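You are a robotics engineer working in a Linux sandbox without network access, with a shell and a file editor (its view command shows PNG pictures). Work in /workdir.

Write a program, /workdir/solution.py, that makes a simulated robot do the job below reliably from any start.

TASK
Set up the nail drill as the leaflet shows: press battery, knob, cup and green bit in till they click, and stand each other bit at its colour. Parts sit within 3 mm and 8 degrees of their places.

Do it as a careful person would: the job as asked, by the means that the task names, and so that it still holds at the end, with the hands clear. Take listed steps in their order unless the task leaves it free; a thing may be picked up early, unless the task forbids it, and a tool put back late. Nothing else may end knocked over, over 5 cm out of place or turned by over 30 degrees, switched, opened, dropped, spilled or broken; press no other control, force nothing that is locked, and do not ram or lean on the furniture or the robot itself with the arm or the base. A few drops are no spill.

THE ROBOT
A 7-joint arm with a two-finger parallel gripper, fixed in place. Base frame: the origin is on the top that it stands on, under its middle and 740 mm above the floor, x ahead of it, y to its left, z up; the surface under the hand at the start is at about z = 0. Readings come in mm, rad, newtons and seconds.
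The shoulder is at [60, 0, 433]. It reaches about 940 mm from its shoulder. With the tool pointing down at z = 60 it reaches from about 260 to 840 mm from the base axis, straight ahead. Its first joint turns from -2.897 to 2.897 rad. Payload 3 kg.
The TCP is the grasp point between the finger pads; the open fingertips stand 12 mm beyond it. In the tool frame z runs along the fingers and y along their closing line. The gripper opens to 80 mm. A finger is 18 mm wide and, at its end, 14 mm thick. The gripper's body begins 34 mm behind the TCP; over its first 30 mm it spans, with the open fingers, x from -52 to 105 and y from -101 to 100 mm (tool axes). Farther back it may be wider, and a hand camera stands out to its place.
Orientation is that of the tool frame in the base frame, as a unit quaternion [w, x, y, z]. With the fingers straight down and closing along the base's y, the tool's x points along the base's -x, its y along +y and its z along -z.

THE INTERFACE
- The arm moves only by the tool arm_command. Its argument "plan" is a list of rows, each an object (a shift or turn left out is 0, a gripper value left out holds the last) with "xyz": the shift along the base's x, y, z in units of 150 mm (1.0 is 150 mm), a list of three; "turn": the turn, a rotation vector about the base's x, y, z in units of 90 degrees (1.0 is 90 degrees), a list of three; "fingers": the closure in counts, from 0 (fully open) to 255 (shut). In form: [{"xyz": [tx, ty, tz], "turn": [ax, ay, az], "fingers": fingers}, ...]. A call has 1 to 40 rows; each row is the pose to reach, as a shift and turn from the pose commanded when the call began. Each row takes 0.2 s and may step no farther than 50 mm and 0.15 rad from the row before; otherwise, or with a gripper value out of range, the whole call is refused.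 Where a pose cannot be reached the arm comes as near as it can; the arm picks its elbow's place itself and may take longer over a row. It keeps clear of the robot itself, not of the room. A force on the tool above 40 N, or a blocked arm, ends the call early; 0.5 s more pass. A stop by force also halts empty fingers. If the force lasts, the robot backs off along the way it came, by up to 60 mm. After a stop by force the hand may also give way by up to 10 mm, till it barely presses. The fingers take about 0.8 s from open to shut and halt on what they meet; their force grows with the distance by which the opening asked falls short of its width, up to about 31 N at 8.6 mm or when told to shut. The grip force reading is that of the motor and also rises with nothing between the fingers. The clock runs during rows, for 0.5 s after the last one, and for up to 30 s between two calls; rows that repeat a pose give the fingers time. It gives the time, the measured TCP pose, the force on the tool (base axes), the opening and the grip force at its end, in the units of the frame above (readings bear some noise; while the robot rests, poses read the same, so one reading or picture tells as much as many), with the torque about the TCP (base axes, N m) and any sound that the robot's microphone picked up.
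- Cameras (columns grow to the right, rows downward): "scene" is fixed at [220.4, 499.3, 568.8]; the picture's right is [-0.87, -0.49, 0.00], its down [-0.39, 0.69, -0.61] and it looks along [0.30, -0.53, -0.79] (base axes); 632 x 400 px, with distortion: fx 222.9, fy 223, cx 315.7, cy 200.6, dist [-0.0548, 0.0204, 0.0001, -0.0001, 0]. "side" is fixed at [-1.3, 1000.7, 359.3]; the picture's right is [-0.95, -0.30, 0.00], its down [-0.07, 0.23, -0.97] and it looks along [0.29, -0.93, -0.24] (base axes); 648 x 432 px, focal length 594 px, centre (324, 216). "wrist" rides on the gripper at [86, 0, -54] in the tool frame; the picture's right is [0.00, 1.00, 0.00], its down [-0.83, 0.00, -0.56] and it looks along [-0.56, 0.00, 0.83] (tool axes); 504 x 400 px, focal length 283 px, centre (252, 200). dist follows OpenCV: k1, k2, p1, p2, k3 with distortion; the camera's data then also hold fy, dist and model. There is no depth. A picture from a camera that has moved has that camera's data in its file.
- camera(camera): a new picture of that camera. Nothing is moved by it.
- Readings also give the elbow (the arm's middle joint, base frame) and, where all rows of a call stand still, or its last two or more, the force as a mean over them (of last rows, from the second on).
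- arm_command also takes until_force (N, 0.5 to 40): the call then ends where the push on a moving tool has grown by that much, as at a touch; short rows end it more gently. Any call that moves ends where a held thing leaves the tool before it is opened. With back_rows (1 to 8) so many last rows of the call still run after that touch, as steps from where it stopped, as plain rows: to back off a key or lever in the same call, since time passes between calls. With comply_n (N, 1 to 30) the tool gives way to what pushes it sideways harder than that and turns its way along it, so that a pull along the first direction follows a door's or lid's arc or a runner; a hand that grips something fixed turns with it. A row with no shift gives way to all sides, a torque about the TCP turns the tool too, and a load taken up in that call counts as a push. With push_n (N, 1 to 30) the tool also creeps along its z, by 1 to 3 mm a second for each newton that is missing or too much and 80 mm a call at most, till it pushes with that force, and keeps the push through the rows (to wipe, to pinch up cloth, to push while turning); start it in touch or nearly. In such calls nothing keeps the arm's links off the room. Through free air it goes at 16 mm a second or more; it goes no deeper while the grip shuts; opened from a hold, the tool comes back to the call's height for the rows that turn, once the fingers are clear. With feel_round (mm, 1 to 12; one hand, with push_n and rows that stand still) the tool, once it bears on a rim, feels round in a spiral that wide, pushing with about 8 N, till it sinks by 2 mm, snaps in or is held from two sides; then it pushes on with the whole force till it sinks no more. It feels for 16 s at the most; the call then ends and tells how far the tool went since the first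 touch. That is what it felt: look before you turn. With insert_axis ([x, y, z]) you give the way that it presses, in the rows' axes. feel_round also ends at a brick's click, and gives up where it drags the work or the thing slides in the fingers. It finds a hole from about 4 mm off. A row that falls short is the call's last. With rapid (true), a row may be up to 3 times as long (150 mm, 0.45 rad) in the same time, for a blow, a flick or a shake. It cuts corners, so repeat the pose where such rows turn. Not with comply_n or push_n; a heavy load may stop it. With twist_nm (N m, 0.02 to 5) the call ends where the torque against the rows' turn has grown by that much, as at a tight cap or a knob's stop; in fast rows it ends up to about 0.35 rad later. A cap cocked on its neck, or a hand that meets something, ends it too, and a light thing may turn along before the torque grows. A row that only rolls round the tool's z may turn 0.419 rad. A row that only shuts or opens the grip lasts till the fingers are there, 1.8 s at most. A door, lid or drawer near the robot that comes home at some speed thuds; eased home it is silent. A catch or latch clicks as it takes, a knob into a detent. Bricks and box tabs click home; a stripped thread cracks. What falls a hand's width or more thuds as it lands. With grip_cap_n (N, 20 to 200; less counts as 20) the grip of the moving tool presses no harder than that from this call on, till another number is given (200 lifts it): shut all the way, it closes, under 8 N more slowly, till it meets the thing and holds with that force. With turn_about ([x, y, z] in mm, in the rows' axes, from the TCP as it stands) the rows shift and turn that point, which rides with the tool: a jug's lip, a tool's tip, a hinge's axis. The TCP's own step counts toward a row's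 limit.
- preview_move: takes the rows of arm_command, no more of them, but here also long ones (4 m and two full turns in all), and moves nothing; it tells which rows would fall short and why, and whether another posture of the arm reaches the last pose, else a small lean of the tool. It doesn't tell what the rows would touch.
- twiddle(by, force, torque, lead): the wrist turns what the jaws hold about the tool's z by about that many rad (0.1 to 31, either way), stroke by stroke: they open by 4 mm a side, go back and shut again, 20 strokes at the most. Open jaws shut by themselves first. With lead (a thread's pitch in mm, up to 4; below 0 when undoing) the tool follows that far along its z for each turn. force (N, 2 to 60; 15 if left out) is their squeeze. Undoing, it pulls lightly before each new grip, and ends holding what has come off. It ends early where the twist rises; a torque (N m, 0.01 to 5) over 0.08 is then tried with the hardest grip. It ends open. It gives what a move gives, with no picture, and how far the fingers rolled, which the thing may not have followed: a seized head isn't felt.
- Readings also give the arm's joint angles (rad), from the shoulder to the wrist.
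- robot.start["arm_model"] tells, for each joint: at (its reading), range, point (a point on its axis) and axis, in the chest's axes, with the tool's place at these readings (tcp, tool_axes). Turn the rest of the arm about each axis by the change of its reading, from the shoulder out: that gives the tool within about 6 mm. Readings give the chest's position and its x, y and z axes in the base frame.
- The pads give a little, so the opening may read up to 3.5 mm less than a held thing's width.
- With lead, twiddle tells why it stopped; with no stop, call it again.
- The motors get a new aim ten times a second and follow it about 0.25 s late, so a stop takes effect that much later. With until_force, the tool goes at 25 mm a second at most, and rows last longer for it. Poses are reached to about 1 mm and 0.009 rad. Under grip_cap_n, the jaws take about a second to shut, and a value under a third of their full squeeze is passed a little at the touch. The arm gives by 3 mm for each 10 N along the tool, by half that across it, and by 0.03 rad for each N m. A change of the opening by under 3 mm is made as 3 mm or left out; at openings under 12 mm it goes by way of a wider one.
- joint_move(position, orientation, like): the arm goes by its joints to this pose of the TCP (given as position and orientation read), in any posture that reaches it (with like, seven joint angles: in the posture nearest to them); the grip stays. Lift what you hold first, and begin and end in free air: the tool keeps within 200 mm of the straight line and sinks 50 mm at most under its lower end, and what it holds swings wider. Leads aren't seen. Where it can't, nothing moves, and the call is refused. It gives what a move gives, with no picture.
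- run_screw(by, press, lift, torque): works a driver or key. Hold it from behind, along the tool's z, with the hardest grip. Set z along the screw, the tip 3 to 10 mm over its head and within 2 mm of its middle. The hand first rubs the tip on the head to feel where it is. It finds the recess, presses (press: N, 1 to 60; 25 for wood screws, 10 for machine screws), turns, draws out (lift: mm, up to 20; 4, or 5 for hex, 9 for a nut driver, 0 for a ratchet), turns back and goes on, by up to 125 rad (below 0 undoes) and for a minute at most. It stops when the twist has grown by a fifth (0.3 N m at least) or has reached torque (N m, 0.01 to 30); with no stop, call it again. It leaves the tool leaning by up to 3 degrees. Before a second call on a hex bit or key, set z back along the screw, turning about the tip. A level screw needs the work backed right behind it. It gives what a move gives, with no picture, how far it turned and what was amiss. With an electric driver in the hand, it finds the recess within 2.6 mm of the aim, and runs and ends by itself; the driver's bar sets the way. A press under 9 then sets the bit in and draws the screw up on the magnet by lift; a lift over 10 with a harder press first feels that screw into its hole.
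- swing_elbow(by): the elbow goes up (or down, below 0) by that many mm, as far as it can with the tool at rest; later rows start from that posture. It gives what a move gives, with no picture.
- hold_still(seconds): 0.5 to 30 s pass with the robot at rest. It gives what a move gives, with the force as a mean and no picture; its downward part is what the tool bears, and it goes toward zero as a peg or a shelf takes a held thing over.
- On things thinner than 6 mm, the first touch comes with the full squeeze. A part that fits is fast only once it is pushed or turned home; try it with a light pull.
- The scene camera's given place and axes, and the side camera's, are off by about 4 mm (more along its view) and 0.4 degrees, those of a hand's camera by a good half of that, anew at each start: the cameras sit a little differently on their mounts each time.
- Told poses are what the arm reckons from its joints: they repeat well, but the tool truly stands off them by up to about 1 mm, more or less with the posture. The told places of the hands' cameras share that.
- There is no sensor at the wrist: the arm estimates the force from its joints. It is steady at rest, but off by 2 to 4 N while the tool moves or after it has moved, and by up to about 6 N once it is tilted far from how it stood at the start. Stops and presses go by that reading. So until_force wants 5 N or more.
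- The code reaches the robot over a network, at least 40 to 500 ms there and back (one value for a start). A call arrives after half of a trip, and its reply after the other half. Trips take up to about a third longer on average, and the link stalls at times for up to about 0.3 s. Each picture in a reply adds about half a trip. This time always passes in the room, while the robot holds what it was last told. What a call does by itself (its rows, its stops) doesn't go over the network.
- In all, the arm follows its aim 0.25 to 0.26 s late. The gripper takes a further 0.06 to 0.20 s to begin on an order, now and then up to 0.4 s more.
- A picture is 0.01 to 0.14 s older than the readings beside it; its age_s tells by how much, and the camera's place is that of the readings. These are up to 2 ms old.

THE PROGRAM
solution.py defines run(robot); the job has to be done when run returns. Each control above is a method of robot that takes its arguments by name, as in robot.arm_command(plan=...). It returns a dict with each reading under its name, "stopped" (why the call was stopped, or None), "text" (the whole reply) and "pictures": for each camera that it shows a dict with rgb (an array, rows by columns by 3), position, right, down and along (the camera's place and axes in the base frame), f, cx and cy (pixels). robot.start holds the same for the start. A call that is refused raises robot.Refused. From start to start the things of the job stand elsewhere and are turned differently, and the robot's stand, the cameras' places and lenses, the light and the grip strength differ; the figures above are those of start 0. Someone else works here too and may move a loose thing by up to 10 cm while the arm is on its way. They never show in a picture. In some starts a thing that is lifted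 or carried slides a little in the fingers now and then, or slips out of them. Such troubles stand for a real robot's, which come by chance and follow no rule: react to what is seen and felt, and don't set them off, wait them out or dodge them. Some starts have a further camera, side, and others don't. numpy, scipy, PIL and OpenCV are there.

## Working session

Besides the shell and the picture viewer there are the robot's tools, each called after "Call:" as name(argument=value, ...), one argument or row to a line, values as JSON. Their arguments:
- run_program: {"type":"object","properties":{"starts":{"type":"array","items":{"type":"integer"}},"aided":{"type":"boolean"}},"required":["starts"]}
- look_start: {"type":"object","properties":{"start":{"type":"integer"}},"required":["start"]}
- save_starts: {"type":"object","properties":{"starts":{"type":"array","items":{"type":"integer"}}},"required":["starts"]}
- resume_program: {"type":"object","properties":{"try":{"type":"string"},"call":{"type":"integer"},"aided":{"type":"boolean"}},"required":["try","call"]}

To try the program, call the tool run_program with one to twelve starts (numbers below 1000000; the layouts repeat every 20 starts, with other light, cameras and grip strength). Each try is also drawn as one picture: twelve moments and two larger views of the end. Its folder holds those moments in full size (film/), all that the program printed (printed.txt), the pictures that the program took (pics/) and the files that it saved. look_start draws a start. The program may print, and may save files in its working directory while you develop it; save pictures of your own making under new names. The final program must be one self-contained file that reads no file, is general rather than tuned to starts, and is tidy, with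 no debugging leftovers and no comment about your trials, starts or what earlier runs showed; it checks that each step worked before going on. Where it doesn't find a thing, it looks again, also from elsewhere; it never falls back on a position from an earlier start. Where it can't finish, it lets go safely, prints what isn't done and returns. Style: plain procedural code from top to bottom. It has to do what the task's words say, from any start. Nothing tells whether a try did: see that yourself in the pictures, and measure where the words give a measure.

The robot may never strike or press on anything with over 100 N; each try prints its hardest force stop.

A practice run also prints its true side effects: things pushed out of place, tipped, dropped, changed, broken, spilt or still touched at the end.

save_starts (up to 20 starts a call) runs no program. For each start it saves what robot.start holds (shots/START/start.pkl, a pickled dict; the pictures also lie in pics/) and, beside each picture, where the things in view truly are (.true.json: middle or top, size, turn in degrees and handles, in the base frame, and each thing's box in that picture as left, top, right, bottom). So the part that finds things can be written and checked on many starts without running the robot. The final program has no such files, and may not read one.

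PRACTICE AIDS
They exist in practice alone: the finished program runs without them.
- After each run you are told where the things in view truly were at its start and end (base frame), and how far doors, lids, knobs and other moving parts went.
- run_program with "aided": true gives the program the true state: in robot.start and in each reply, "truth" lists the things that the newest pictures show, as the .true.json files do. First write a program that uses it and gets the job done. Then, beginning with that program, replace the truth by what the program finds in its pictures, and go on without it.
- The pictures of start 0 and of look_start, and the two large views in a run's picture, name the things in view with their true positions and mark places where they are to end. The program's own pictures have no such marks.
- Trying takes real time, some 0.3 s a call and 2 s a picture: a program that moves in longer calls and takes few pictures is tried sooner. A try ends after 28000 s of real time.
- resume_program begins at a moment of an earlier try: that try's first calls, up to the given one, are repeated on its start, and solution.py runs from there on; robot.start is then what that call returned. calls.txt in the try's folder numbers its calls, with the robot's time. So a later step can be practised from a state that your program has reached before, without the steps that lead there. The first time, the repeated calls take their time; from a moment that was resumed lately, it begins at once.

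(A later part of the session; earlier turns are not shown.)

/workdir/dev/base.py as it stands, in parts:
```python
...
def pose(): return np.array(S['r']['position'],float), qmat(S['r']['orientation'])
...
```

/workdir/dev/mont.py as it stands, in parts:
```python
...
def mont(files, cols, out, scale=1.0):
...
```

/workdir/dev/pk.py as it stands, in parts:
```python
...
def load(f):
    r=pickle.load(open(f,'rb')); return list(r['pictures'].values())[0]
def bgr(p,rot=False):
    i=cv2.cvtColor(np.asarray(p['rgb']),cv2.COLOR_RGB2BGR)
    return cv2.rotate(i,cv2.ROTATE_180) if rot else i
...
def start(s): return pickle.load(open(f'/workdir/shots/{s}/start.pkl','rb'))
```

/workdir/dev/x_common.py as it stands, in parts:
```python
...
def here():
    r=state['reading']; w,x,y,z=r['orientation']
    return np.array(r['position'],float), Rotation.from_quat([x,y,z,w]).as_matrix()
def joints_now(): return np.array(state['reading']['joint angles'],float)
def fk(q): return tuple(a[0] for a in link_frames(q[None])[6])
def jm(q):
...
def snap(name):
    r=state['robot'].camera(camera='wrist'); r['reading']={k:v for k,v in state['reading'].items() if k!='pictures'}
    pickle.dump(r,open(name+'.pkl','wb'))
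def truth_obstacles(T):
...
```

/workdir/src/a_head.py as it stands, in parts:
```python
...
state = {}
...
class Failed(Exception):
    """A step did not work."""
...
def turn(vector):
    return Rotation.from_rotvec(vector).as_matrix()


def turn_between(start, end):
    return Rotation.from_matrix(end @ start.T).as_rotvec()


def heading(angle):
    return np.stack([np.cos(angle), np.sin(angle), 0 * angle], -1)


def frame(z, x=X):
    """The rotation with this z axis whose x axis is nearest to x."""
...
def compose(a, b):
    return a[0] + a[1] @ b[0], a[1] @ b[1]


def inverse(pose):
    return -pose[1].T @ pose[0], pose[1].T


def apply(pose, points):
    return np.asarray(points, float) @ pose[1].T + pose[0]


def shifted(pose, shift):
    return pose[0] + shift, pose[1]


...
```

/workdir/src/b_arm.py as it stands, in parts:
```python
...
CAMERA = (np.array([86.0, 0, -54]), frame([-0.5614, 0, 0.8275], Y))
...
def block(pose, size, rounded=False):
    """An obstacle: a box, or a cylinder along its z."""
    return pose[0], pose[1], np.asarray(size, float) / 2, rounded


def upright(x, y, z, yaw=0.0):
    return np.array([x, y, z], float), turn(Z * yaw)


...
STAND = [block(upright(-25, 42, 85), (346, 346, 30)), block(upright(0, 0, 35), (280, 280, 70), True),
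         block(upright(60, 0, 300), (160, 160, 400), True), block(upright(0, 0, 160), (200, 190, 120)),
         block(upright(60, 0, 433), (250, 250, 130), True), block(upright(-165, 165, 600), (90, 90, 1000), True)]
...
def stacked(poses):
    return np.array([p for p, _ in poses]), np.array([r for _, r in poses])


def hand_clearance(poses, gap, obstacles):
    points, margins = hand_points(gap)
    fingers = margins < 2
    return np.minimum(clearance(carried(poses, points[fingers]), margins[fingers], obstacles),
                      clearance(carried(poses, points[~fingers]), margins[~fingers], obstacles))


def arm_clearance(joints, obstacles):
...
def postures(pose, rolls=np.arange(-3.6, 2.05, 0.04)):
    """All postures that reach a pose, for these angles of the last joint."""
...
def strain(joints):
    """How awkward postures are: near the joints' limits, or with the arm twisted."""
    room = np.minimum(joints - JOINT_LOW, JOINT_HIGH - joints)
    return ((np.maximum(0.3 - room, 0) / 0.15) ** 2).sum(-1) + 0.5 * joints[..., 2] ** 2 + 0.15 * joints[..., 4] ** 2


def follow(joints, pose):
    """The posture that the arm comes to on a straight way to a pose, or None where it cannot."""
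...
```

```bash
cd /workdir; cat dev/pk.py dev/x_common.py dev/x_test.py dev/mont.py; cat shots/0/pics/000_wrist.true.json | head -c 3000; cat shots/0/pics/000_wrist.json
```

```text
import pickle,cv2,numpy as np,sys
sys.path.insert(0,'/workdir/dev')
from mont import mont
def load(f):
    r=pickle.load(open(f,'rb')); return list(r['pictures'].values())[0]
def bgr(p,rot=False):
    i=cv2.cvtColor(np.asarray(p['rgb']),cv2.COLOR_RGB2BGR)
    return cv2.rotate(i,cv2.ROTATE_180) if rot else i
import json
def proj(c,P):
    d=np.asarray(P,float)-c['position']
    z=d@np.asarray(c['along']); x=d@np.asarray(c['right'])/z; y=d@np.asarray(c['down'])/z
    if 'dist' in c:
        k1,k2,p1,p2,k3=c['dist']; r=x*x+y*y; s=1+k1*r+k2*r*r+k3*r**3
        x,y=x*s+2*p1*x*y+p2*(r+2*x*x),y*s+p1*(r+2*y*y)+2*p2*x*y
    u=np.stack([c['f']*x+c['cx'],c.get('fy',c['f'])*y+c['cy']],-1)
    u[z<=1]=-1e4
    return u
def ortho(c,z,x0,x1,y0,y1,s):
    X,Y=np.meshgrid(np.arange(x1,x0,-s),np.arange(y1,y0,-s),indexing='ij')
    u=proj(c,np.stack([X,Y,np.full(X.shape,z)],-1)).astype(np.float32)
    return cv2.remap(bgr(c),u[...,0]-0.5,u[...,1]-0.5,cv2.INTER_LINEAR)
def truth(s):
    T={}
    for cam in ['scene','side','wrist']:
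        for t in json.load(open(f'/workdir/shots/{s}/pics/000_{cam}.true.json'))['things']: T[(t['name'],tuple(t['centre']))]=t
    return list(T.values())
def start(s): return pickle.load(open(f'/workdir/shots/{s}/start.pkl','rb'))
import pickle,time
def here():
    r=state['reading']; w,x,y,z=r['orientation']
    return np.array(r['position'],float), Rotation.from_quat([x,y,z,w]).as_matrix()
def joints_now(): return np.array(state['reading']['joint angles'],float)
def fk(q): return tuple(a[0] for a in link_frames(q[None])[6])
def jm(q):
    p,R=fk(q)
    x,y,z,w=Rotation.from_matrix(R).as_quat()
    t=state['reading']['time_s']; q0=joints_now()
    try: r=state['robot'].joint_move(position=p.tolist(),orientation=[w,x,y,z],like=q.tolist())
    except state['robot'].Refused as e:
        print('REFUSED',q0.round(2),q.round(2),p.round(0),e); return False
    state['reading']=r
    print('jm',q.round(2),'dq',abs(joints_now()-q).max().round(3),'dp',(here()[0]-p).round(1),round(r['time_s']-t,1),r['stopped']); return True
def view_pose(eye,along,down):
    return compose((np.array(eye,float),frame(along,np.cross(down,along))),inverse(CAMERA))
def snap(name):
    r=state['robot'].camera(camera='wrist'); r['reading']={k:v for k,v in state['reading'].items() if k!='pictures'}
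    pickle.dump(r,open(name+'.pkl','wb'))
def truth_obstacles(T):
    O=[TABLE]
    for t in T:
        c=np.array(t['centre'],float); R=turn(Z*np.radians(t['yaw']))
        if 'leaflet' in t['name']:
            L=(c*(1,1,0),R); O.append(block(compose(L,(np.array([0,-96.5,0])+turn(-X*np.pi/6)@[0,100,152],turn(-X*np.pi/6))),(430,210,315)))
            O.append(block(compose(L,upright(0,600,0)),(3000,1000,3000)))
        elif t['tilt']<10: O.append(block((c,R),t['size']))
        else: O.append(block((c,R),(50,50,40)))
    return O
def free(Q,O,gap=80):
    return np.minimum(hand_clearance(link_frames(Q)[6],gap,O+STAND),arm_clearance(Q,O+STAND[:1]+STAND[-1:]))
def run(robot):
    state['robot']=robot; state['reading']=robot.start
    T=robot.start['truth']; O=truth_obstacles(T); O.append(block(upright(0,-900,0),(3000,1000,3000)))
    dock=[np.array(t['centre'],float) for t in T if 'dock' in t['name']][0]; dock[2]=40
    rng=np.random.default_rng(0); n=0; tries=0
    while n<26 and tries<70:
        az=rng.uniform(-np.pi,np.pi); lean=np.radians(rng.uniform(0,50)); a=-Z*np.cos(lean)+heading(np.array(az))*np.sin(lean)
        pose=view_pose(dock-a*rng.uniform(150,230),a,heading(np.array(rng.uniform(-np.pi,np.pi))))
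        if pose[1][2,2]>-0.6: continue
        Q=postures(pose)
        if not len(Q): continue
        q=Q[np.argmin(strain(Q)+0.1*((Q-joints_now())**2).sum(1))]
        if free(np.linspace(joints_now(),q,30),O).min()<8: continue
        tries+=1
        if jm(q): snap(f'd{n:02d}'); n+=1
    for k in range(6):
        state['reading']=robot.arm_command(plan=[{'xyz':[0.002,0.003,0.012]}]); snap(f'e{k}')
import cv2, numpy as np, sys
def mont(files, cols, out, scale=1.0):
    ims=[cv2.imread(f) if isinstance(f,str) else f for f in files]
    ims=[cv2.resize(i,None,fx=scale,fy=scale,interpolation=cv2.INTER_CUBIC if scale>1 else cv2.INTER_AREA) for i in ims]
    h=max(i.shape[0] for i in ims); w=max(i.shape[1] for i in ims)
    rows=(len(ims)+cols-1)//cols
    M=np.zeros((rows*h,cols*w,3),np.uint8)
    for k,i in enumerate(ims):
        M[(k//cols)*h:(k//cols)*h+i.shape[0],(k%cols)*w:(k%cols)*w+i.shape[1]]=i
    cv2.imwrite(out,M)
if __name__=='__main__':
    mont(sys.argv[4:],int(sys.argv[2]),sys.argv[1],float(sys.argv[3]))
{"time_s": 0.0, "things": [{"name": "nail drill dock", "centre": [327.0, 165.0, 26.0], "size": [170.0, 110.0, 51.0], "yaw": 162.0, "tilt": 0, "foot_top_z": [0.0, 51.0], "box": [458, 0, 488, 2]}, {"name": "drill handpiece", "centre": [303.0, 368.0, 59.0], "size": [20.0, 20.0, 110.0], "yaw": 82.0, "tilt": 0, "foot_top_z": [4.0, 114.0]}, {"name": "polishing bit", "centre": [310.0, -129.0, 28.0], "size": [10.0, 10.0, 46.0], "yaw": 100.0, "tilt": 3, "foot_top_z": [5.0, 51.0]}, {"name": "polishing bit", "centre": [178.0, -70.0, 29.0], "size": [12.0, 12.0, 48.0], "yaw": 100.0, "tilt": 0, "foot_top_z": [5.0, 53.0]}, {"name": "polishing bit", "centre": [334.0, -42.0, 29.0], "size": [10.0, 10.0, 47.0], "yaw": 100.0, "tilt": 3, "foot_top_z": [5.0, 52.0]}, {"name":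 "polishing bit", "centre": [257.0, -56.0, 27.0], "size": [13.0, 13.0, 44.0], "yaw": 100.0, "tilt": 0, "foot_top_z": [5.0, 49.0]}, {"name": "drill battery pack", "centre": [194.0, 454.0, 49.0], "size": [35.0, 21.0, 58.0], "yaw": -78.0, "tilt": 0, "foot_top_z": [20.0, 78.0]}, {"name": "speed knob", "centre": [209.0, 377.0, 29.0], "size": [30.0, 29.0, 18.0], "yaw": 82.0, "tilt": 0, "foot_top_z": [20.0, 38.0]}, {"name": "handpiece cup", "centre": [485.0, 463.0, 15.0], "size": [30.0, 30.0, 44.0], "yaw": 63.0, "tilt": 90, "foot_top_z": [0.0, 30.0]}, {"name": "polishing bit", "centre": [226.0, -143.0, 30.0], "size": [10.0, 10.0, 49.0], "yaw": 100.0, "tilt": 0, "foot_top_z": [5.0, 54.0]}, {"name": "nail drill leaflet", "centre": [554.0, 199.0, 133.0], "size": [420.0, 193.0, 265.0], "yaw": -90.0, "tilt": 0, "foot_top_z": [0.0, 265.0], "box": [274, 39, 504, 323]}, {"name": "nail drill parts board", "centre": [263.0, -95.0, 10.0], "size": [170.0, 240.0, 20.0], "yaw": -80.0, "tilt": 0, "foot_top_z": [0.0, 20.0]}]}{"position": [425.7, -44.2, 381.4], "right": [-0.0013, 1.0, -0.0001], "down": [0.8275, 0.0011, 0.5614], "along": [0.5614, 0.0007, -0.8275], "f": 282.9, "cx": 252.0, "cy": 200.0, "age_s": 0.043}
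```

View /workdir/start0/pics/000_scene.png

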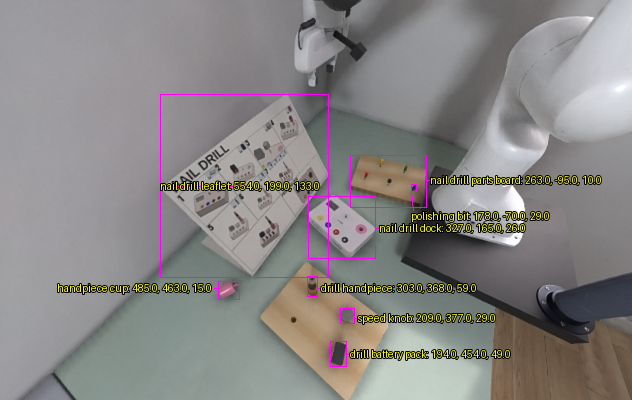

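```bash
cd /workdir; cat dev/ba0.py; python -c "
import sys; sys.path.insert(0,'dev')
from pk import *
mont([bgr(load(f'runs/006_start4/d{k:02d}.pkl')) for k in range(12)],4,'out/a.png',0.9)
mont([bgr(load(f'runs/004_start0/v{k:02d}.pkl')) for k in range(16)],4,'out/b.png',0.9)
"
```

```text
import sys; sys.path.insert(0,'/workdir/dev')
from pk import *
from scipy.optimize import least_squares
from scipy.ndimage import map_coordinates, gaussian_filter1d
from scipy.spatial.transform import Rotation as Rot
views=[load(f'runs/004_start0/v{k:02d}.pkl') for k in [7,8,9,10,11]]+[load(f'runs/003_start0/{n}.pkl') for n in ['dock','dock2']]
def corr(c,x,e=np.zeros(3)):
    R=np.array([c['right'],c['down'],c['along']]).T; U,_,V=np.linalg.svd(R); R=U@V
    d=dict(c); d['position']=np.array(c['position'])+R@x[:3]+e; R=R@Rot.from_rotvec(x[3:6]*0.01).as_matrix()
    d['right'],d['down'],d['along']=R.T; return d
def back(c,u,z):
    r=np.array(c['along'])+np.array(c['right'])*(u[0]-c['cx'])/c['f']+np.array(c['down'])*(u[1]-c['cy'])/c['f']
    return c['position']+r*(z-c['position'][2])/r[2]
if __name__=='__main__':
  print(views[0]['position'],views[0]['right'],views[0]['along'],views[0]['f'])
  for z in [36,40]:
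    ims=[]
    for c in views[:6]:
        t=np.radians(162); X,Y=np.meshgrid(np.arange(-95,95,0.3),np.arange(65,-65,-0.3))
        P=np.stack([327+X*np.cos(t)-Y*np.sin(t),165+X*np.sin(t)+Y*np.cos(t),np.full(X.shape,z)],-1)
        u=proj(c,P).astype(np.float32)-0.5
        im=cv2.remap(bgr(c),u[...,0],u[...,1],cv2.INTER_CUBIC)
        for g in range(-90,91,10):
            cv2.line(im,(int((g+95)/.3),0),(int((g+95)/.3),8 if g else 500),(0,0,255)); cv2.line(im,(0,int((65-g)/.3)),(8 if g else 700,int((65-g)/.3)),(0,0,255))
        ims.append(im)
    mont(ims,3,f'out/a{z}.png')
```

View /workdir/out/a.png

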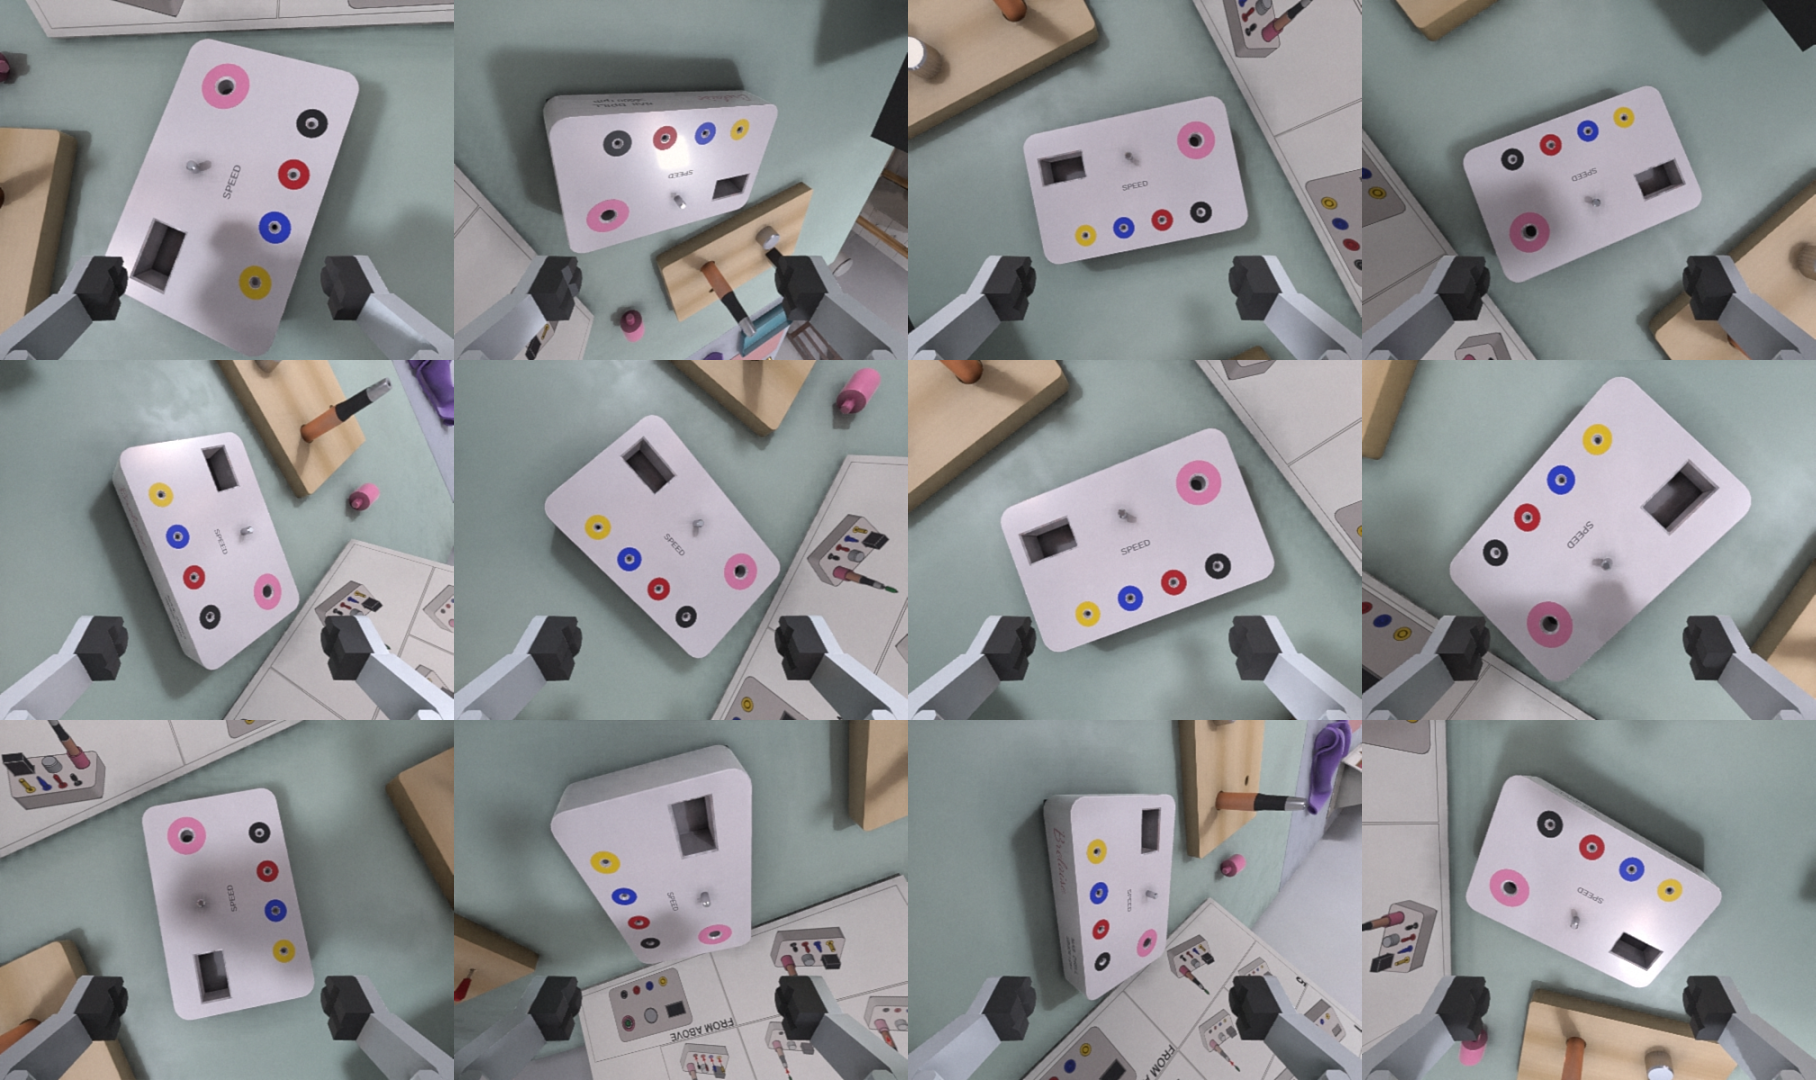

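View /workdir/out/b.png

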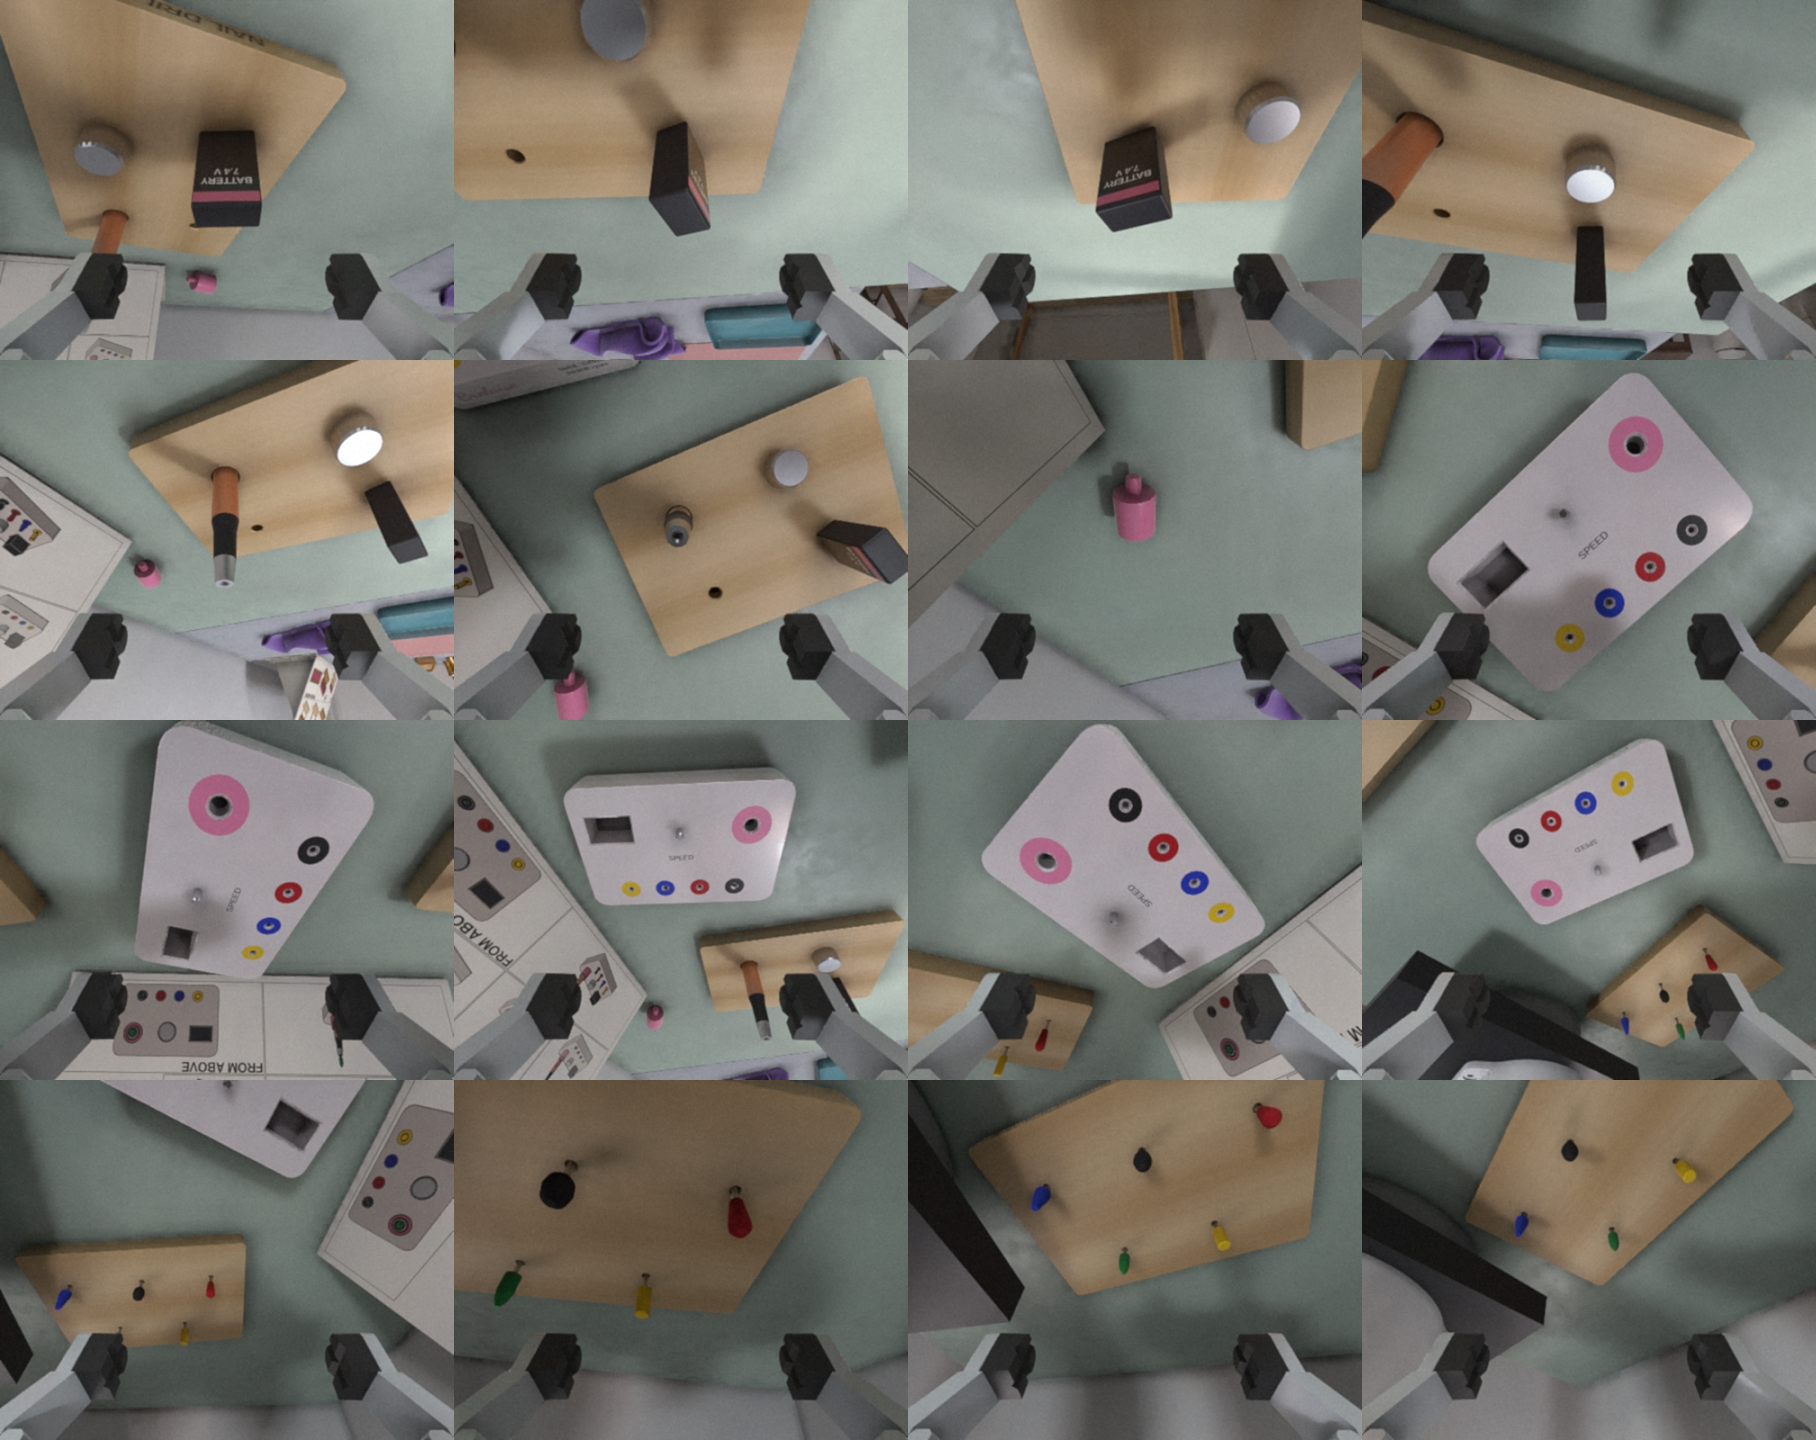

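```bash
cd /workdir; cat > dev/ba1.py <<'EOF'
import sys; sys.path.insert(0,'/workdir/dev')
exec(open('/workdir/src/a_head.py').read()); exec(open('/workdir/src/b_arm.py').read())
import pickle
from scipy.ndimage import map_coordinates
np.set_printoptions(suppress=True,linewidth=170,precision=2)
RINGS=np.array([[-48,-36,9],[-16,-36,9],[16,-36,9],[48,-36,9],[56,22,15.5]],float)
def loadv(f):
    r=pickle.load(open(f,'rb')); p=r['pictures']['wrist']
    R=np.array([p['right'],p['down'],p['along']]).T; U,_,V=np.linalg.svd(R)
    rd=r['reading']; w,x,y,z=rd['orientation']
    return dict(im=np.asarray(p['rgb']).astype(np.float32),cam=(np.array(p['position'],float),U@V),f=p['f'],c=np.array([p['cx'],p['cy']]),tool=(np.array(rd['position'],float),Rotation.from_quat([x,y,z,w]).as_matrix()),q=np.array(rd['joint angles']),truth=r.get('truth'))
def pr(v,cam,P,df=0):
    d=(P-cam[0])@cam[1]; return v['f']*(1+df)*d[...,:2]/d[...,2:]+v['c']
def mod(pose,x): return compose(pose,(x[:3],turn(x[3:6]*0.01)))
def samp(v,u): return np.stack([map_coordinates(v['im'][...,k],[u[...,1]-.5,u[...,0]-.5],order=1,mode='nearest') for k in range(3)],-1)
A=np.linspace(0,2*np.pi,40,endpoint=False); H=heading(A)
def measure(v,cam,dock,L):
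    out=[]
    for k,(x,y,r) in enumerate(RINGS):
        rs=np.linspace(r-3,r+3,31)
        c=np.array([x,y,0.]); 
        for it in range(6):
            P=apply(dock,c+H[:,None]*rs[:,None]); u=pr(v,cam,P); s=samp(v,u)
            ins=np.median(samp(v,pr(v,cam,apply(dock,c+H*(r-2.3)))),0); outs=np.median(samp(v,pr(v,cam,apply(dock,c+H*(r+3.5)))),0)
            m=np.clip(((s-outs)@(ins-outs))/((ins-outs)**2).sum(),-.1,1.1)
            e=rs[0]-0.1+m.sum(1)*0.2
            M=np.c_[H[:,:2],np.ones(40)]; w=np.ones(40)
            for _ in range(4):
                sol=np.linalg.lstsq(M*w[:,None],(e-r)*w,rcond=None)[0]; res=M@sol-(e-r); w=1/np.sqrt(1+(res/0.2)**2)
            c[:2]+=sol[:2]
        u=pr(v,cam,apply(dock,c))
        if np.std(res)<0.25 and 20<u[0]<484 and 20<u[1]<380 and abs(sol[2])<1: out.append((k,u,sol[2]+r))
    return out
if __name__=='__main__':
 for s in (0,4,8):
    V=[loadv(f'runs/006_start{s}/d{k:02d}.pkl') for k in range(26)]
    t=[t for v in V for t in v['truth'] if 'dock' in t['name']][0]
    for mode in ('cam','tool'):
      base=[v['cam'] if mode=='cam' else compose(v['tool'],CAMERA) for v in V]
      x=np.zeros(11); x[6:10]=[t['centre'][0],t['centre'][1],40,np.radians(t['yaw'])]
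      for it in range(3):
        dock=upright(*x[6:10]); M=[measure(v,mod(b,x),dock,3) for v,b in zip(V,base)]
        def f(x):
            dock=upright(*x[6:10])
            return np.concatenate([pr(v,mod(b,x),apply(dock,RINGS[k]*(1,1,0)),x[10])-u for v,b,m in zip(V,base,M) for k,u,_ in m])
        r=least_squares(f,x,loss='soft_l1'); x=r.x
      print(s,mode,'n',len(r.fun)//2,'rms px',r.fun.std().round(2),'mount',x[:6],'dock',x[6:9],np.degrees(x[9]).round(2),'df',x[10].round(4),t['centre'],t['yaw'])
      # per view xy offsets
      off=[];rr=[]
      for v,b,m in zip(V,base,M):
        if len(m)<4: continue
        g=lambda y:np.concatenate([pr(v,mod(b,x),apply(upright(*(x[6:10]+y*(1,1,1,.01))),RINGS[k]*(1,1,0)),x[10])-u for k,u,_ in m])
        q=least_squares(g,np.zeros(4)); off.append(q.x); rr.append(q.fun.std())
      print('   per-view std',np.std(off,0),'resid',np.mean(rr).round(3),'radii',[np.mean([r for m in M for k,u,r in m if k==j]).round(2) for j in range(5)])
    rel=[compose(inverse(v['tool']),v['cam']) for v in V]
    print('   rel pos',np.mean([r[0] for r in rel],0),np.std([r[0] for r in rel],0),'rot',np.mean([turn_between(CAMERA[1],r[1]) for r in rel],0)*1000,np.std([turn_between(CAMERA[1],r[1]) for r in rel],0)*1000)
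EOF
python dev/ba1.py
```

```text
0 cam n 129 rms px 0.38 mount [ 0.49  0.68  2.46  0.17 -0.29  0.37] dock [327.5  164.7   39.67] 162.18 df 0.0027 [327.0, 165.0, 26.0] 162.0
   per-view std [0.25 0.34 0.54 0.19] resid 0.191 radii [np.float64(8.7), np.float64(8.7), np.float64(8.68), np.float64(8.67), np.float64(15.42)]
0 tool n 129 rms px 0.39 mount [ 0.32  1.11  2.52 -0.06 -0.19  0.2 ] dock [327.48 164.7   40.24] 162.26 df 0.0004 [327.0, 165.0, 26.0] 162.0
   per-view std [0.27 0.3  0.49 0.25] resid 0.197 radii [np.float64(8.69), np.float64(8.69), np.float64(8.66), np.float64(8.65), np.float64(15.37)]
   rel pos [ 85.47  -0.08 -54.19] [0.34 0.19 0.23] rot [ 0.11 -1.18 -0.63] [1.14 1.38 0.88]
4 cam n 121 rms px 0.51 mount [ 0.83 -1.75  0.25 -0.59  0.12 -0.18] dock [335.98 192.43  40.11] -15.1 df 0.0006 [336.0, 193.0, 26.0] -15.0
   per-view std [0.33 0.29 0.53 0.35] resid 0.141 radii [np.float64(8.74), np.float64(8.72), np.float64(8.69), np.float64(8.7), np.float64(15.38)]
4 tool n 121 rms px 0.56 mount [ 1.08 -1.19 -0.28 -0.73  0.04 -0.27] dock [336.1  191.96  40.71] -15.02 df 0.0011 [336.0, 193.0, 26.0] -15.0
   per-view std [0.35 0.37 0.53 0.42] resid 0.142 radii [np.float64(8.75), np.float64(8.72), np.float64(8.7), np.float64(8.7), np.float64(15.39)]
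   rel pos [ 85.47   0.01 -54.17] [0.3  0.39 0.25] rot [-0.15 -1.26  0.53] [1.02 1.18 1.43]
8 cam n 127 rms px 0.36 mount [ 0.93  1.71  2.61  0.2  -0.13  0.47] dock [318.33 161.73  39.53] 87.17 df 0.002 [318.0, 162.0, 26.0] 87.0
   per-view std [0.17 0.28 0.53 0.24] resid 0.18 radii [np.float64(8.86), np.float64(8.92), np.float64(8.9), np.float64(8.89), np.float64(15.48)]
8 tool n 127 rms px 0.43 mount [ 0.86  1.99  3.32 -0.07 -0.06 -0.41] dock [318.21 161.8   40.15] 87.67 df -0.0039 [318.0, 162.0, 26.0] 87.0
   per-view std [0.22 0.3  0.58 0.25] resid 0.188 radii [np.float64(8.81), np.float64(8.87), np.float64(8.85), np.float64(8.83), np.float64(15.39)]
   rel pos [ 85.5    0.05 -54.17] [0.32 0.37 0.22] rot [ 0.04 -1.17  0.18] [1.58 1.19 1.13]
```

```bash
cd /workdir; cat > src/c_parts.py <<'EOF'


# ---------------------------------------------------------------- the parts

# A part's frame has its origin in the end that goes in and its z toward the other end.
# outline: (z, radius) from foot to top; grips: heights to hold it at; seat: its foot in the dock's frame.
SHANK = [(0, 1.5), (30, 1.5)]
PARTS = {
    'battery': dict(size=(35, 21, 58), grips=(48,), seat=(-56, 22, -30), depth=30, clicks=True),
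    'knob': dict(outline=[(0, 15), (18, 15)], grips=(11,), seat=(0, 22, 0), depth=11, clicks=True),
    'cup': dict(outline=[(0, 5), (12, 5), (12, 15), (44, 15)], grips=(33,), seat=(56, 22, -12), depth=12, clicks=True),
    'handpiece': dict(outline=[(0, 10), (55, 10), (62, 8.5), (85, 8.5), (110, 6)], grips=(80,), seat=(56, 22, 4), depth=28, clicks=False),
    'green': dict(outline=SHANK + [(30, 3), (36, 5), (49, 1)], grips=(37,), seat=(56, 22, 100), depth=14, clicks=True),
    'black': dict(outline=SHANK + [(32, 4.5), (37, 6.5), (42, 4.5), (44, 1)], grips=(37,), seat=(48, -36, -15), depth=15, clicks=False),
    'red': dict(outline=SHANK + [(30, 2.5), (43, 5), (47, 3)], grips=(41,), seat=(16, -36, -15), depth=15, clicks=False),
    'blue': dict(outline=SHANK + [(30, 4), (33, 6), (48, 2)], grips=(36,), seat=(-16, -36, -15), depth=15, clicks=False),
    'yellow': dict(outline=SHANK + [(30, 5), (46, 5)], grips=(39,), seat=(-48, -36, -15), depth=15, clicks=False)}


def size_of(name):
    part = PARTS[name]
    if 'size' in part:
        return np.array(part['size'], float)
    length, radius = np.max(part['outline'], 0)
    return np.array([2 * radius, 2 * radius, length])


def body_of(name, pose):
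    size = size_of(name)
    return block((apply(pose, Z * size[2] / 2), pose[1]), size, name != 'battery')
EOF
cat > dev/x_mech.py <<'EOF'
np.set_printoptions(suppress=True,linewidth=170,precision=1)
def command(poses,**o):
    aim=state['aim']
    rows=[{'xyz':((p-aim[0])/150).tolist(),'turn':(turn_between(aim[1],r)/(np.pi/2)).tolist()} for p,r in poses]
    r=state['robot'].arm_command(plan=rows,**o); state['reading']=r
    state['aim']=here() if r['stopped'] else poses[-1]
    return r
def glide(pose,step=12,**o):
    a=state['aim']; w=turn_between(a[1],pose[1]); n=int(max(np.linalg.norm(pose[0]-a[0])/step,np.linalg.norm(w)/0.1))+1
    n=min(n,38)
    return command([(a[0]+(pose[0]-a[0])*t,turn(w*t)@a[1]) for t in np.linspace(0,1,n+1)[1:]],**o)
def fingers(gap):
    r=state['robot'].arm_command(plan=[{'fingers':int(np.clip(255*(1-gap/80),0,255))}]*3); state['reading']=r; return r
def go(q):
    ok=jm(q); state['aim']=fk(q); return ok
def info(tag):
    r=state['reading']; extra={k:v for k,v in r.items() if k not in('pictures','text','time_s','position','orientation','force','torque','finger_gap','finger_force','joint angles','elbow','truth','chest position','chest axes','stopped','mean force')}
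    print(' ',tag,'z',r['position'][2],'aim-',state['aim'][0]-here()[0],'F',r['force'],'gap',r['finger_gap'],r['finger_force'],r['stopped'],extra)
NAMES={44:'black',46:'yellow',47:'red',48:'blue',49:'green'}
def tname(t):
    n=t['name']
    if 'polishing' in n: return NAMES[int(t['size'][2])]
    for k in ('battery','knob','cup','handpiece','dock','leaflet','board'):
        if k in n: return k
def shot(tag,name):
    snap(tag); T=pickle.load(open(tag+'.pkl','rb'))['truth']
    for t in T:
        if tname(t)==name: print('   truth',tag,np.array(t['centre'])-here()[0],t['yaw'],t['tilt'],t['foot_top_z'])
    return T
def hold_of(h,b,roll=0):
    R=frame(-np.array([np.sin(b),0,np.cos(b)]),np.cross(Y,-np.array([np.sin(b),0,np.cos(b)])))@turn(Z*roll)
    return (Z*4-R[:,2]*h,R)
def options(P,hold,rolls,O,gap,ups):
    best=[]
    for f in rolls:
        T=compose(compose(P,upright(0,0,0,f)),inverse(hold))
        c=hand_clearance(stacked([T,shifted(T,-T[1][:,2]*30),shifted(T,Z*ups)]),gap,O+STAND).min()
        if c<0: continue
        Q=postures(T)
        if not len(Q): continue
        s=strain(Q)+np.maximum(10-arm_clearance(Q,O+STAND[:1]+STAND[-1:]),0)+np.maximum(Q[:,3]-2.9,0)*50
        best.append((s.min()+max(10-c,0)*.2,T,Q[s.argmin()]))
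    return sorted(best,key=lambda b:b[0])
def via(q):
    q0=joints_now(); a=follow(q0,shifted(fk(q0),Z*max(0,230-fk(q0)[0][2]))); b=follow(q,shifted(fk(q),Z*max(0,230-fk(q)[0][2])))
    for w in (a,b,q):
        if w is not None and abs(w-joints_now()).max()>0.02 and not go(w): raise Failed('jm')
def run(robot):
    state['robot']=robot; state['reading']=robot.start; state['aim']=here()
    T={ (tname(t) if tname(t)!='board' else 'board%d'%i):t for i,t in enumerate(robot.start['truth'])}
    d=T['dock']; dock=upright(d['centre'][0],d['centre'][1],40,np.radians(d['yaw']))
    d['size']=[170,110,40]; d['centre']=[d['centre'][0],d['centre'][1],20]
    for name in PARTS:
      try:
        if name not in T or T[name]['tilt']>8: print('skip',name); continue
        t=T[name]; m=PARTS[name]; size=size_of(name)
        P=upright(t['centre'][0],t['centre'][1],t['foot_top_z'][0],np.radians(t['yaw'])); G=compose(dock,upright(*m['seat']))
        if name=='green': G=upright(*T['handpiece']['centre'][:2],T['handpiece']['foot_top_z'][1]-14)
        O=truth_obstacles([v for k,v in T.items() if k!=name and k]); gap=size[1]+16
        rolls=np.arange(0,2*np.pi,np.pi if name=='battery' else np.pi/12); C=[]
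        for b in (0,15,-15,30,-30,45,-45):
            hold=hold_of(m['grips'][0],np.radians(b)); A=options(P,hold,rolls,O,gap,50); B=options(G,hold,rolls,O,gap,50)
            if A and B: C.append((A[0][0]+B[0][0]+abs(b)/10,b,A[0],B[0]))
        _,b,(_,T1,q1),(_,T2,q2)=min(C,key=lambda c:c[0]); print(name,'beta',b)
        fingers(gap); pre=shifted(T1,-T1[1][:,2]*60); via(follow(q1,pre)); shot(name+'_a',name)
        glide(shifted(pre,T1[1][:,1]*45)); shot(name+'_b',name); glide(pre)
        glide(T1,6,until_force=8); info('at'); shot(name+'_c',name); fingers(0); info('shut'); shot(name+'_d',name)
        glide(shifted(T1,Z*45),5); info('lift'); shot(name+'_e',name)
        hov=shifted(T2,Z*(m['depth']+12)); via(follow(q2,hov)); shot(name+'_f',name)
        glide(shifted(T2,Z*(m['depth']+2)),4); shot(name+'_g',name)
        for k in range(12):
            r=glide(shifted(state['aim'],-Z*5),1,until_force=30); info('in %.1f'%(here()[0][2]-T2[0][2]))
            if r['stopped'] or r['force'][2]>(24 if m['clicks'] else 7): break
        print(r['text'][-300:].replace('\n',' | '))
        shot(name+'_h',name); glide(shifted(state['aim'],Z*max(0,here()[0][2]-state['aim'][0][2])),2); fingers(gap); info('open')
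        glide(shifted(state['aim'],-T2[1][:,2]*60),8); 
        for t in shot(name+'_i',name):
            if tname(t)==name: T[name]=t; print('   rel dock',apply(inverse(dock),t['centre']))
      except Exception as e: print('EXC',name,repr(e))
EOF
cat src/a_head.py src/b_arm.py src/c_parts.py dev/x_common.py dev/x_mech.py > solution.py; sed -i "s/^    print('jm'.*; return True/    return True/" solution.py; python -c "import solution"
```

```text
(no output)
```

Call:
run_program(
  starts=[2],
  aided=true,
)

```text
start 2: the program ran to its end; ended at 279 s after 182 calls; force stops 0; side effects: none; picture: runs/007_start2/film.png
truly, at the start (base frame, mm): nail drill dock middle [312.0, 194.0, 26.0], turned 147.0 degrees; drill handpiece middle [321.0, 390.0, 59.0], turned 87.0 degrees; polishing bit middle [314.0, -135.0, 28.0], turned 91.0 degrees; polishing bit middle [192.0, -57.0, 29.0], turned 91.0 degrees; polishing bit middle [351.0, -53.0, 29.0], turned 91.0 degrees; polishing bit middle [285.0, 23.0, 5.0], turned -87.0 degrees; drill battery pack middle [206.0, 467.0, 49.0], turned -73.0 degrees; speed knob middle [226.0, 390.0, 29.0], turned 87.0 degrees; handpiece cup middle [321.0, 465.0, 30.0], turned 87.0 degrees; polishing bit middle [229.0, -136.0, 30.0], turned 91.0 degrees; nail drill parts board middle [263.0, 428.0, 10.0], turned -93.0 degrees
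truly, at the end (base frame, mm): nail drill dock middle [312.0, 194.0, 26.0], turned 147.0 degrees; drill handpiece middle [320.0, 390.0, 59.0], turned 82.0 degrees; polishing bit middle [314.0, -135.0, 28.0], turned 91.0 degrees; polishing bit middle [191.0, -57.0, 29.0], turned 99.0 degrees; polishing bit middle [318.0, 233.0, 46.0], turned 42.0 degrees; polishing bit middle [285.0, 23.0, 5.0], turned -87.0 degrees; drill battery pack middle [347.0, 145.0, 43.0], turned 147.0 degrees; speed knob middle [301.0, 177.0, 49.0], turned -5.0 degrees; handpiece cup middle [253.0, 206.0, 50.0], turned -78.0 degrees; polishing bit middle [320.0, 390.0, 123.0], turned 75.0 degrees; nail drill parts board middle [273.0, -95.0, 10.0], turned -89.0 degrees; nail drill leaflet middle [576.0, 178.0, 133.0], turned -90.0 degrees
6.283, -4.363]}
   truth red_e [  0.2   0.1 -21.7] 91.0 2 [49.0, 97.0]
   truth red_f [  0.3  -0.2 -21.3] 42.0 2 [51.0, 99.0]
   truth red_g [ -0.7   0.  -21.6] 42.0 2 [42.0, 89.0]
  in 14.2 z 84.2 aim- [-0.3 -0.1 -2.2] F [-3.4, 2.1, 5.9] gap 9.1 33.2 None {"joints allow a turn about the tool's z of": [3.316, -4.363]}
  in 6.7 z 76.7 aim- [-0.   0.1  0.3] F [-2.1, 0.2, 1.8] gap 9.1 33.1 None {"joints allow a turn about the tool's z of": [3.491, -4.538]}
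  in 1.9 z 71.9 aim- [-0.   0.3  0.1] F [-1.6, 1.2, 1.9] gap 9.1 33.4 None {"joints allow a turn about the tool's z of": [3.491, -4.538]}
  in -2.6 z 67.4 aim- [-0.2  0.  -0.4] F [-1.0, 0.1, 2.8] gap 9.1 33.0 None {"joints allow a turn about the tool's z of": [3.491, -4.538]}
  in -3.0 z 67.0 aim- [-0.6 -0.2 -5. ] F [-3.0, -2.7, 17.7] gap 9.1 33.1 None {"joints allow a turn about the tool's z of": [3.491, -4.538]}
nger_gap: 9.1 | finger_force: 33.1 | joint angles: [0.733, 0.525, 0.045, 2.749, 0.192, -0.136, -0.412] | elbow: [228.1, 157.1, 665.1] | joints allow a turn about the tool's z of: [3.491, -4.538] | chest position: [-0.0, -0.0, 432.9] | chest axes: [[1.0, 0.0, 0.0002], [0.0, 1.0, 0.0001], [-0.0002, -0.0001, 1.0]]
   truth red_h [ -0.8  -0.1 -22. ] 42.0 1 [22.0, 69.0]
  open z 67.1 aim- [-0.6 -0.2 -0.1] F [-0.7, -0.3, 2.6] gap 26.0 0.1 None {"joints allow a turn about the tool's z of": [3.491, -4.538]}
   truth red_i [  0.5  -0.4 -81.2] 42.0 1 [22.0, 69.0]
   rel dock [ 16.2 -36.    6. ]
blue beta 30
   truth blue_a [-30.9   7.5 -67.4] 91.0 0 [5.0, 53.0]
   truth blue_b [-19.8  51.2 -67.2] 91.0 0 [5.0, 53.0]
  at z 44.2 aim- [-0.1 -0.3  0.3] F [-0.4, -2.9, 2.3] gap 29.1 0.0 None {"joints allow a turn about the tool's z of": [0.349, -0.873]}
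   truth blue_c [ -2.    0.2 -15.2] 91.0 0 [5.0, 53.0]
  shut z 44.2 aim- [-0.1 -0.2  0.3] F [-0.4, -2.7, 2.2] gap 10.4 32.9 None {"joints allow a turn about the tool's z of": [0.349, -0.873]}
   truth blue_d [ -2.    0.3 -15.2] 91.0 1 [5.0, 53.0]
  lift z 89.1 aim- [-0.2 -0.1  0.4] F [-1.1, -1.5, 0.7] gap 10.4 33.0 None {"joints allow a turn about the tool's z of": [1.047, -0.698]}
   truth blue_e [ -2.1   0.4 -15.1] 91.0 1 [50.0, 98.0]
REFUSED [-1.3  0.5  0.6  3.  -1.1  0.6 -2.5] [-2.5  1.6  1.6  3.  -1.2  2.  -2.3] [195. -58. 230.] it found no way there; nothing moved
EXC blue Failed('jm')
yellow beta 0
REFUSED [-1.3  0.5  0.6  3.  -1.1  0.6 -2.5] [-2.5  1.6  1.6  3.  -1.2  2.  -2.3] [194. -58. 230.] it found no way there; nothing moved
EXC yellow Failed('jm')
```

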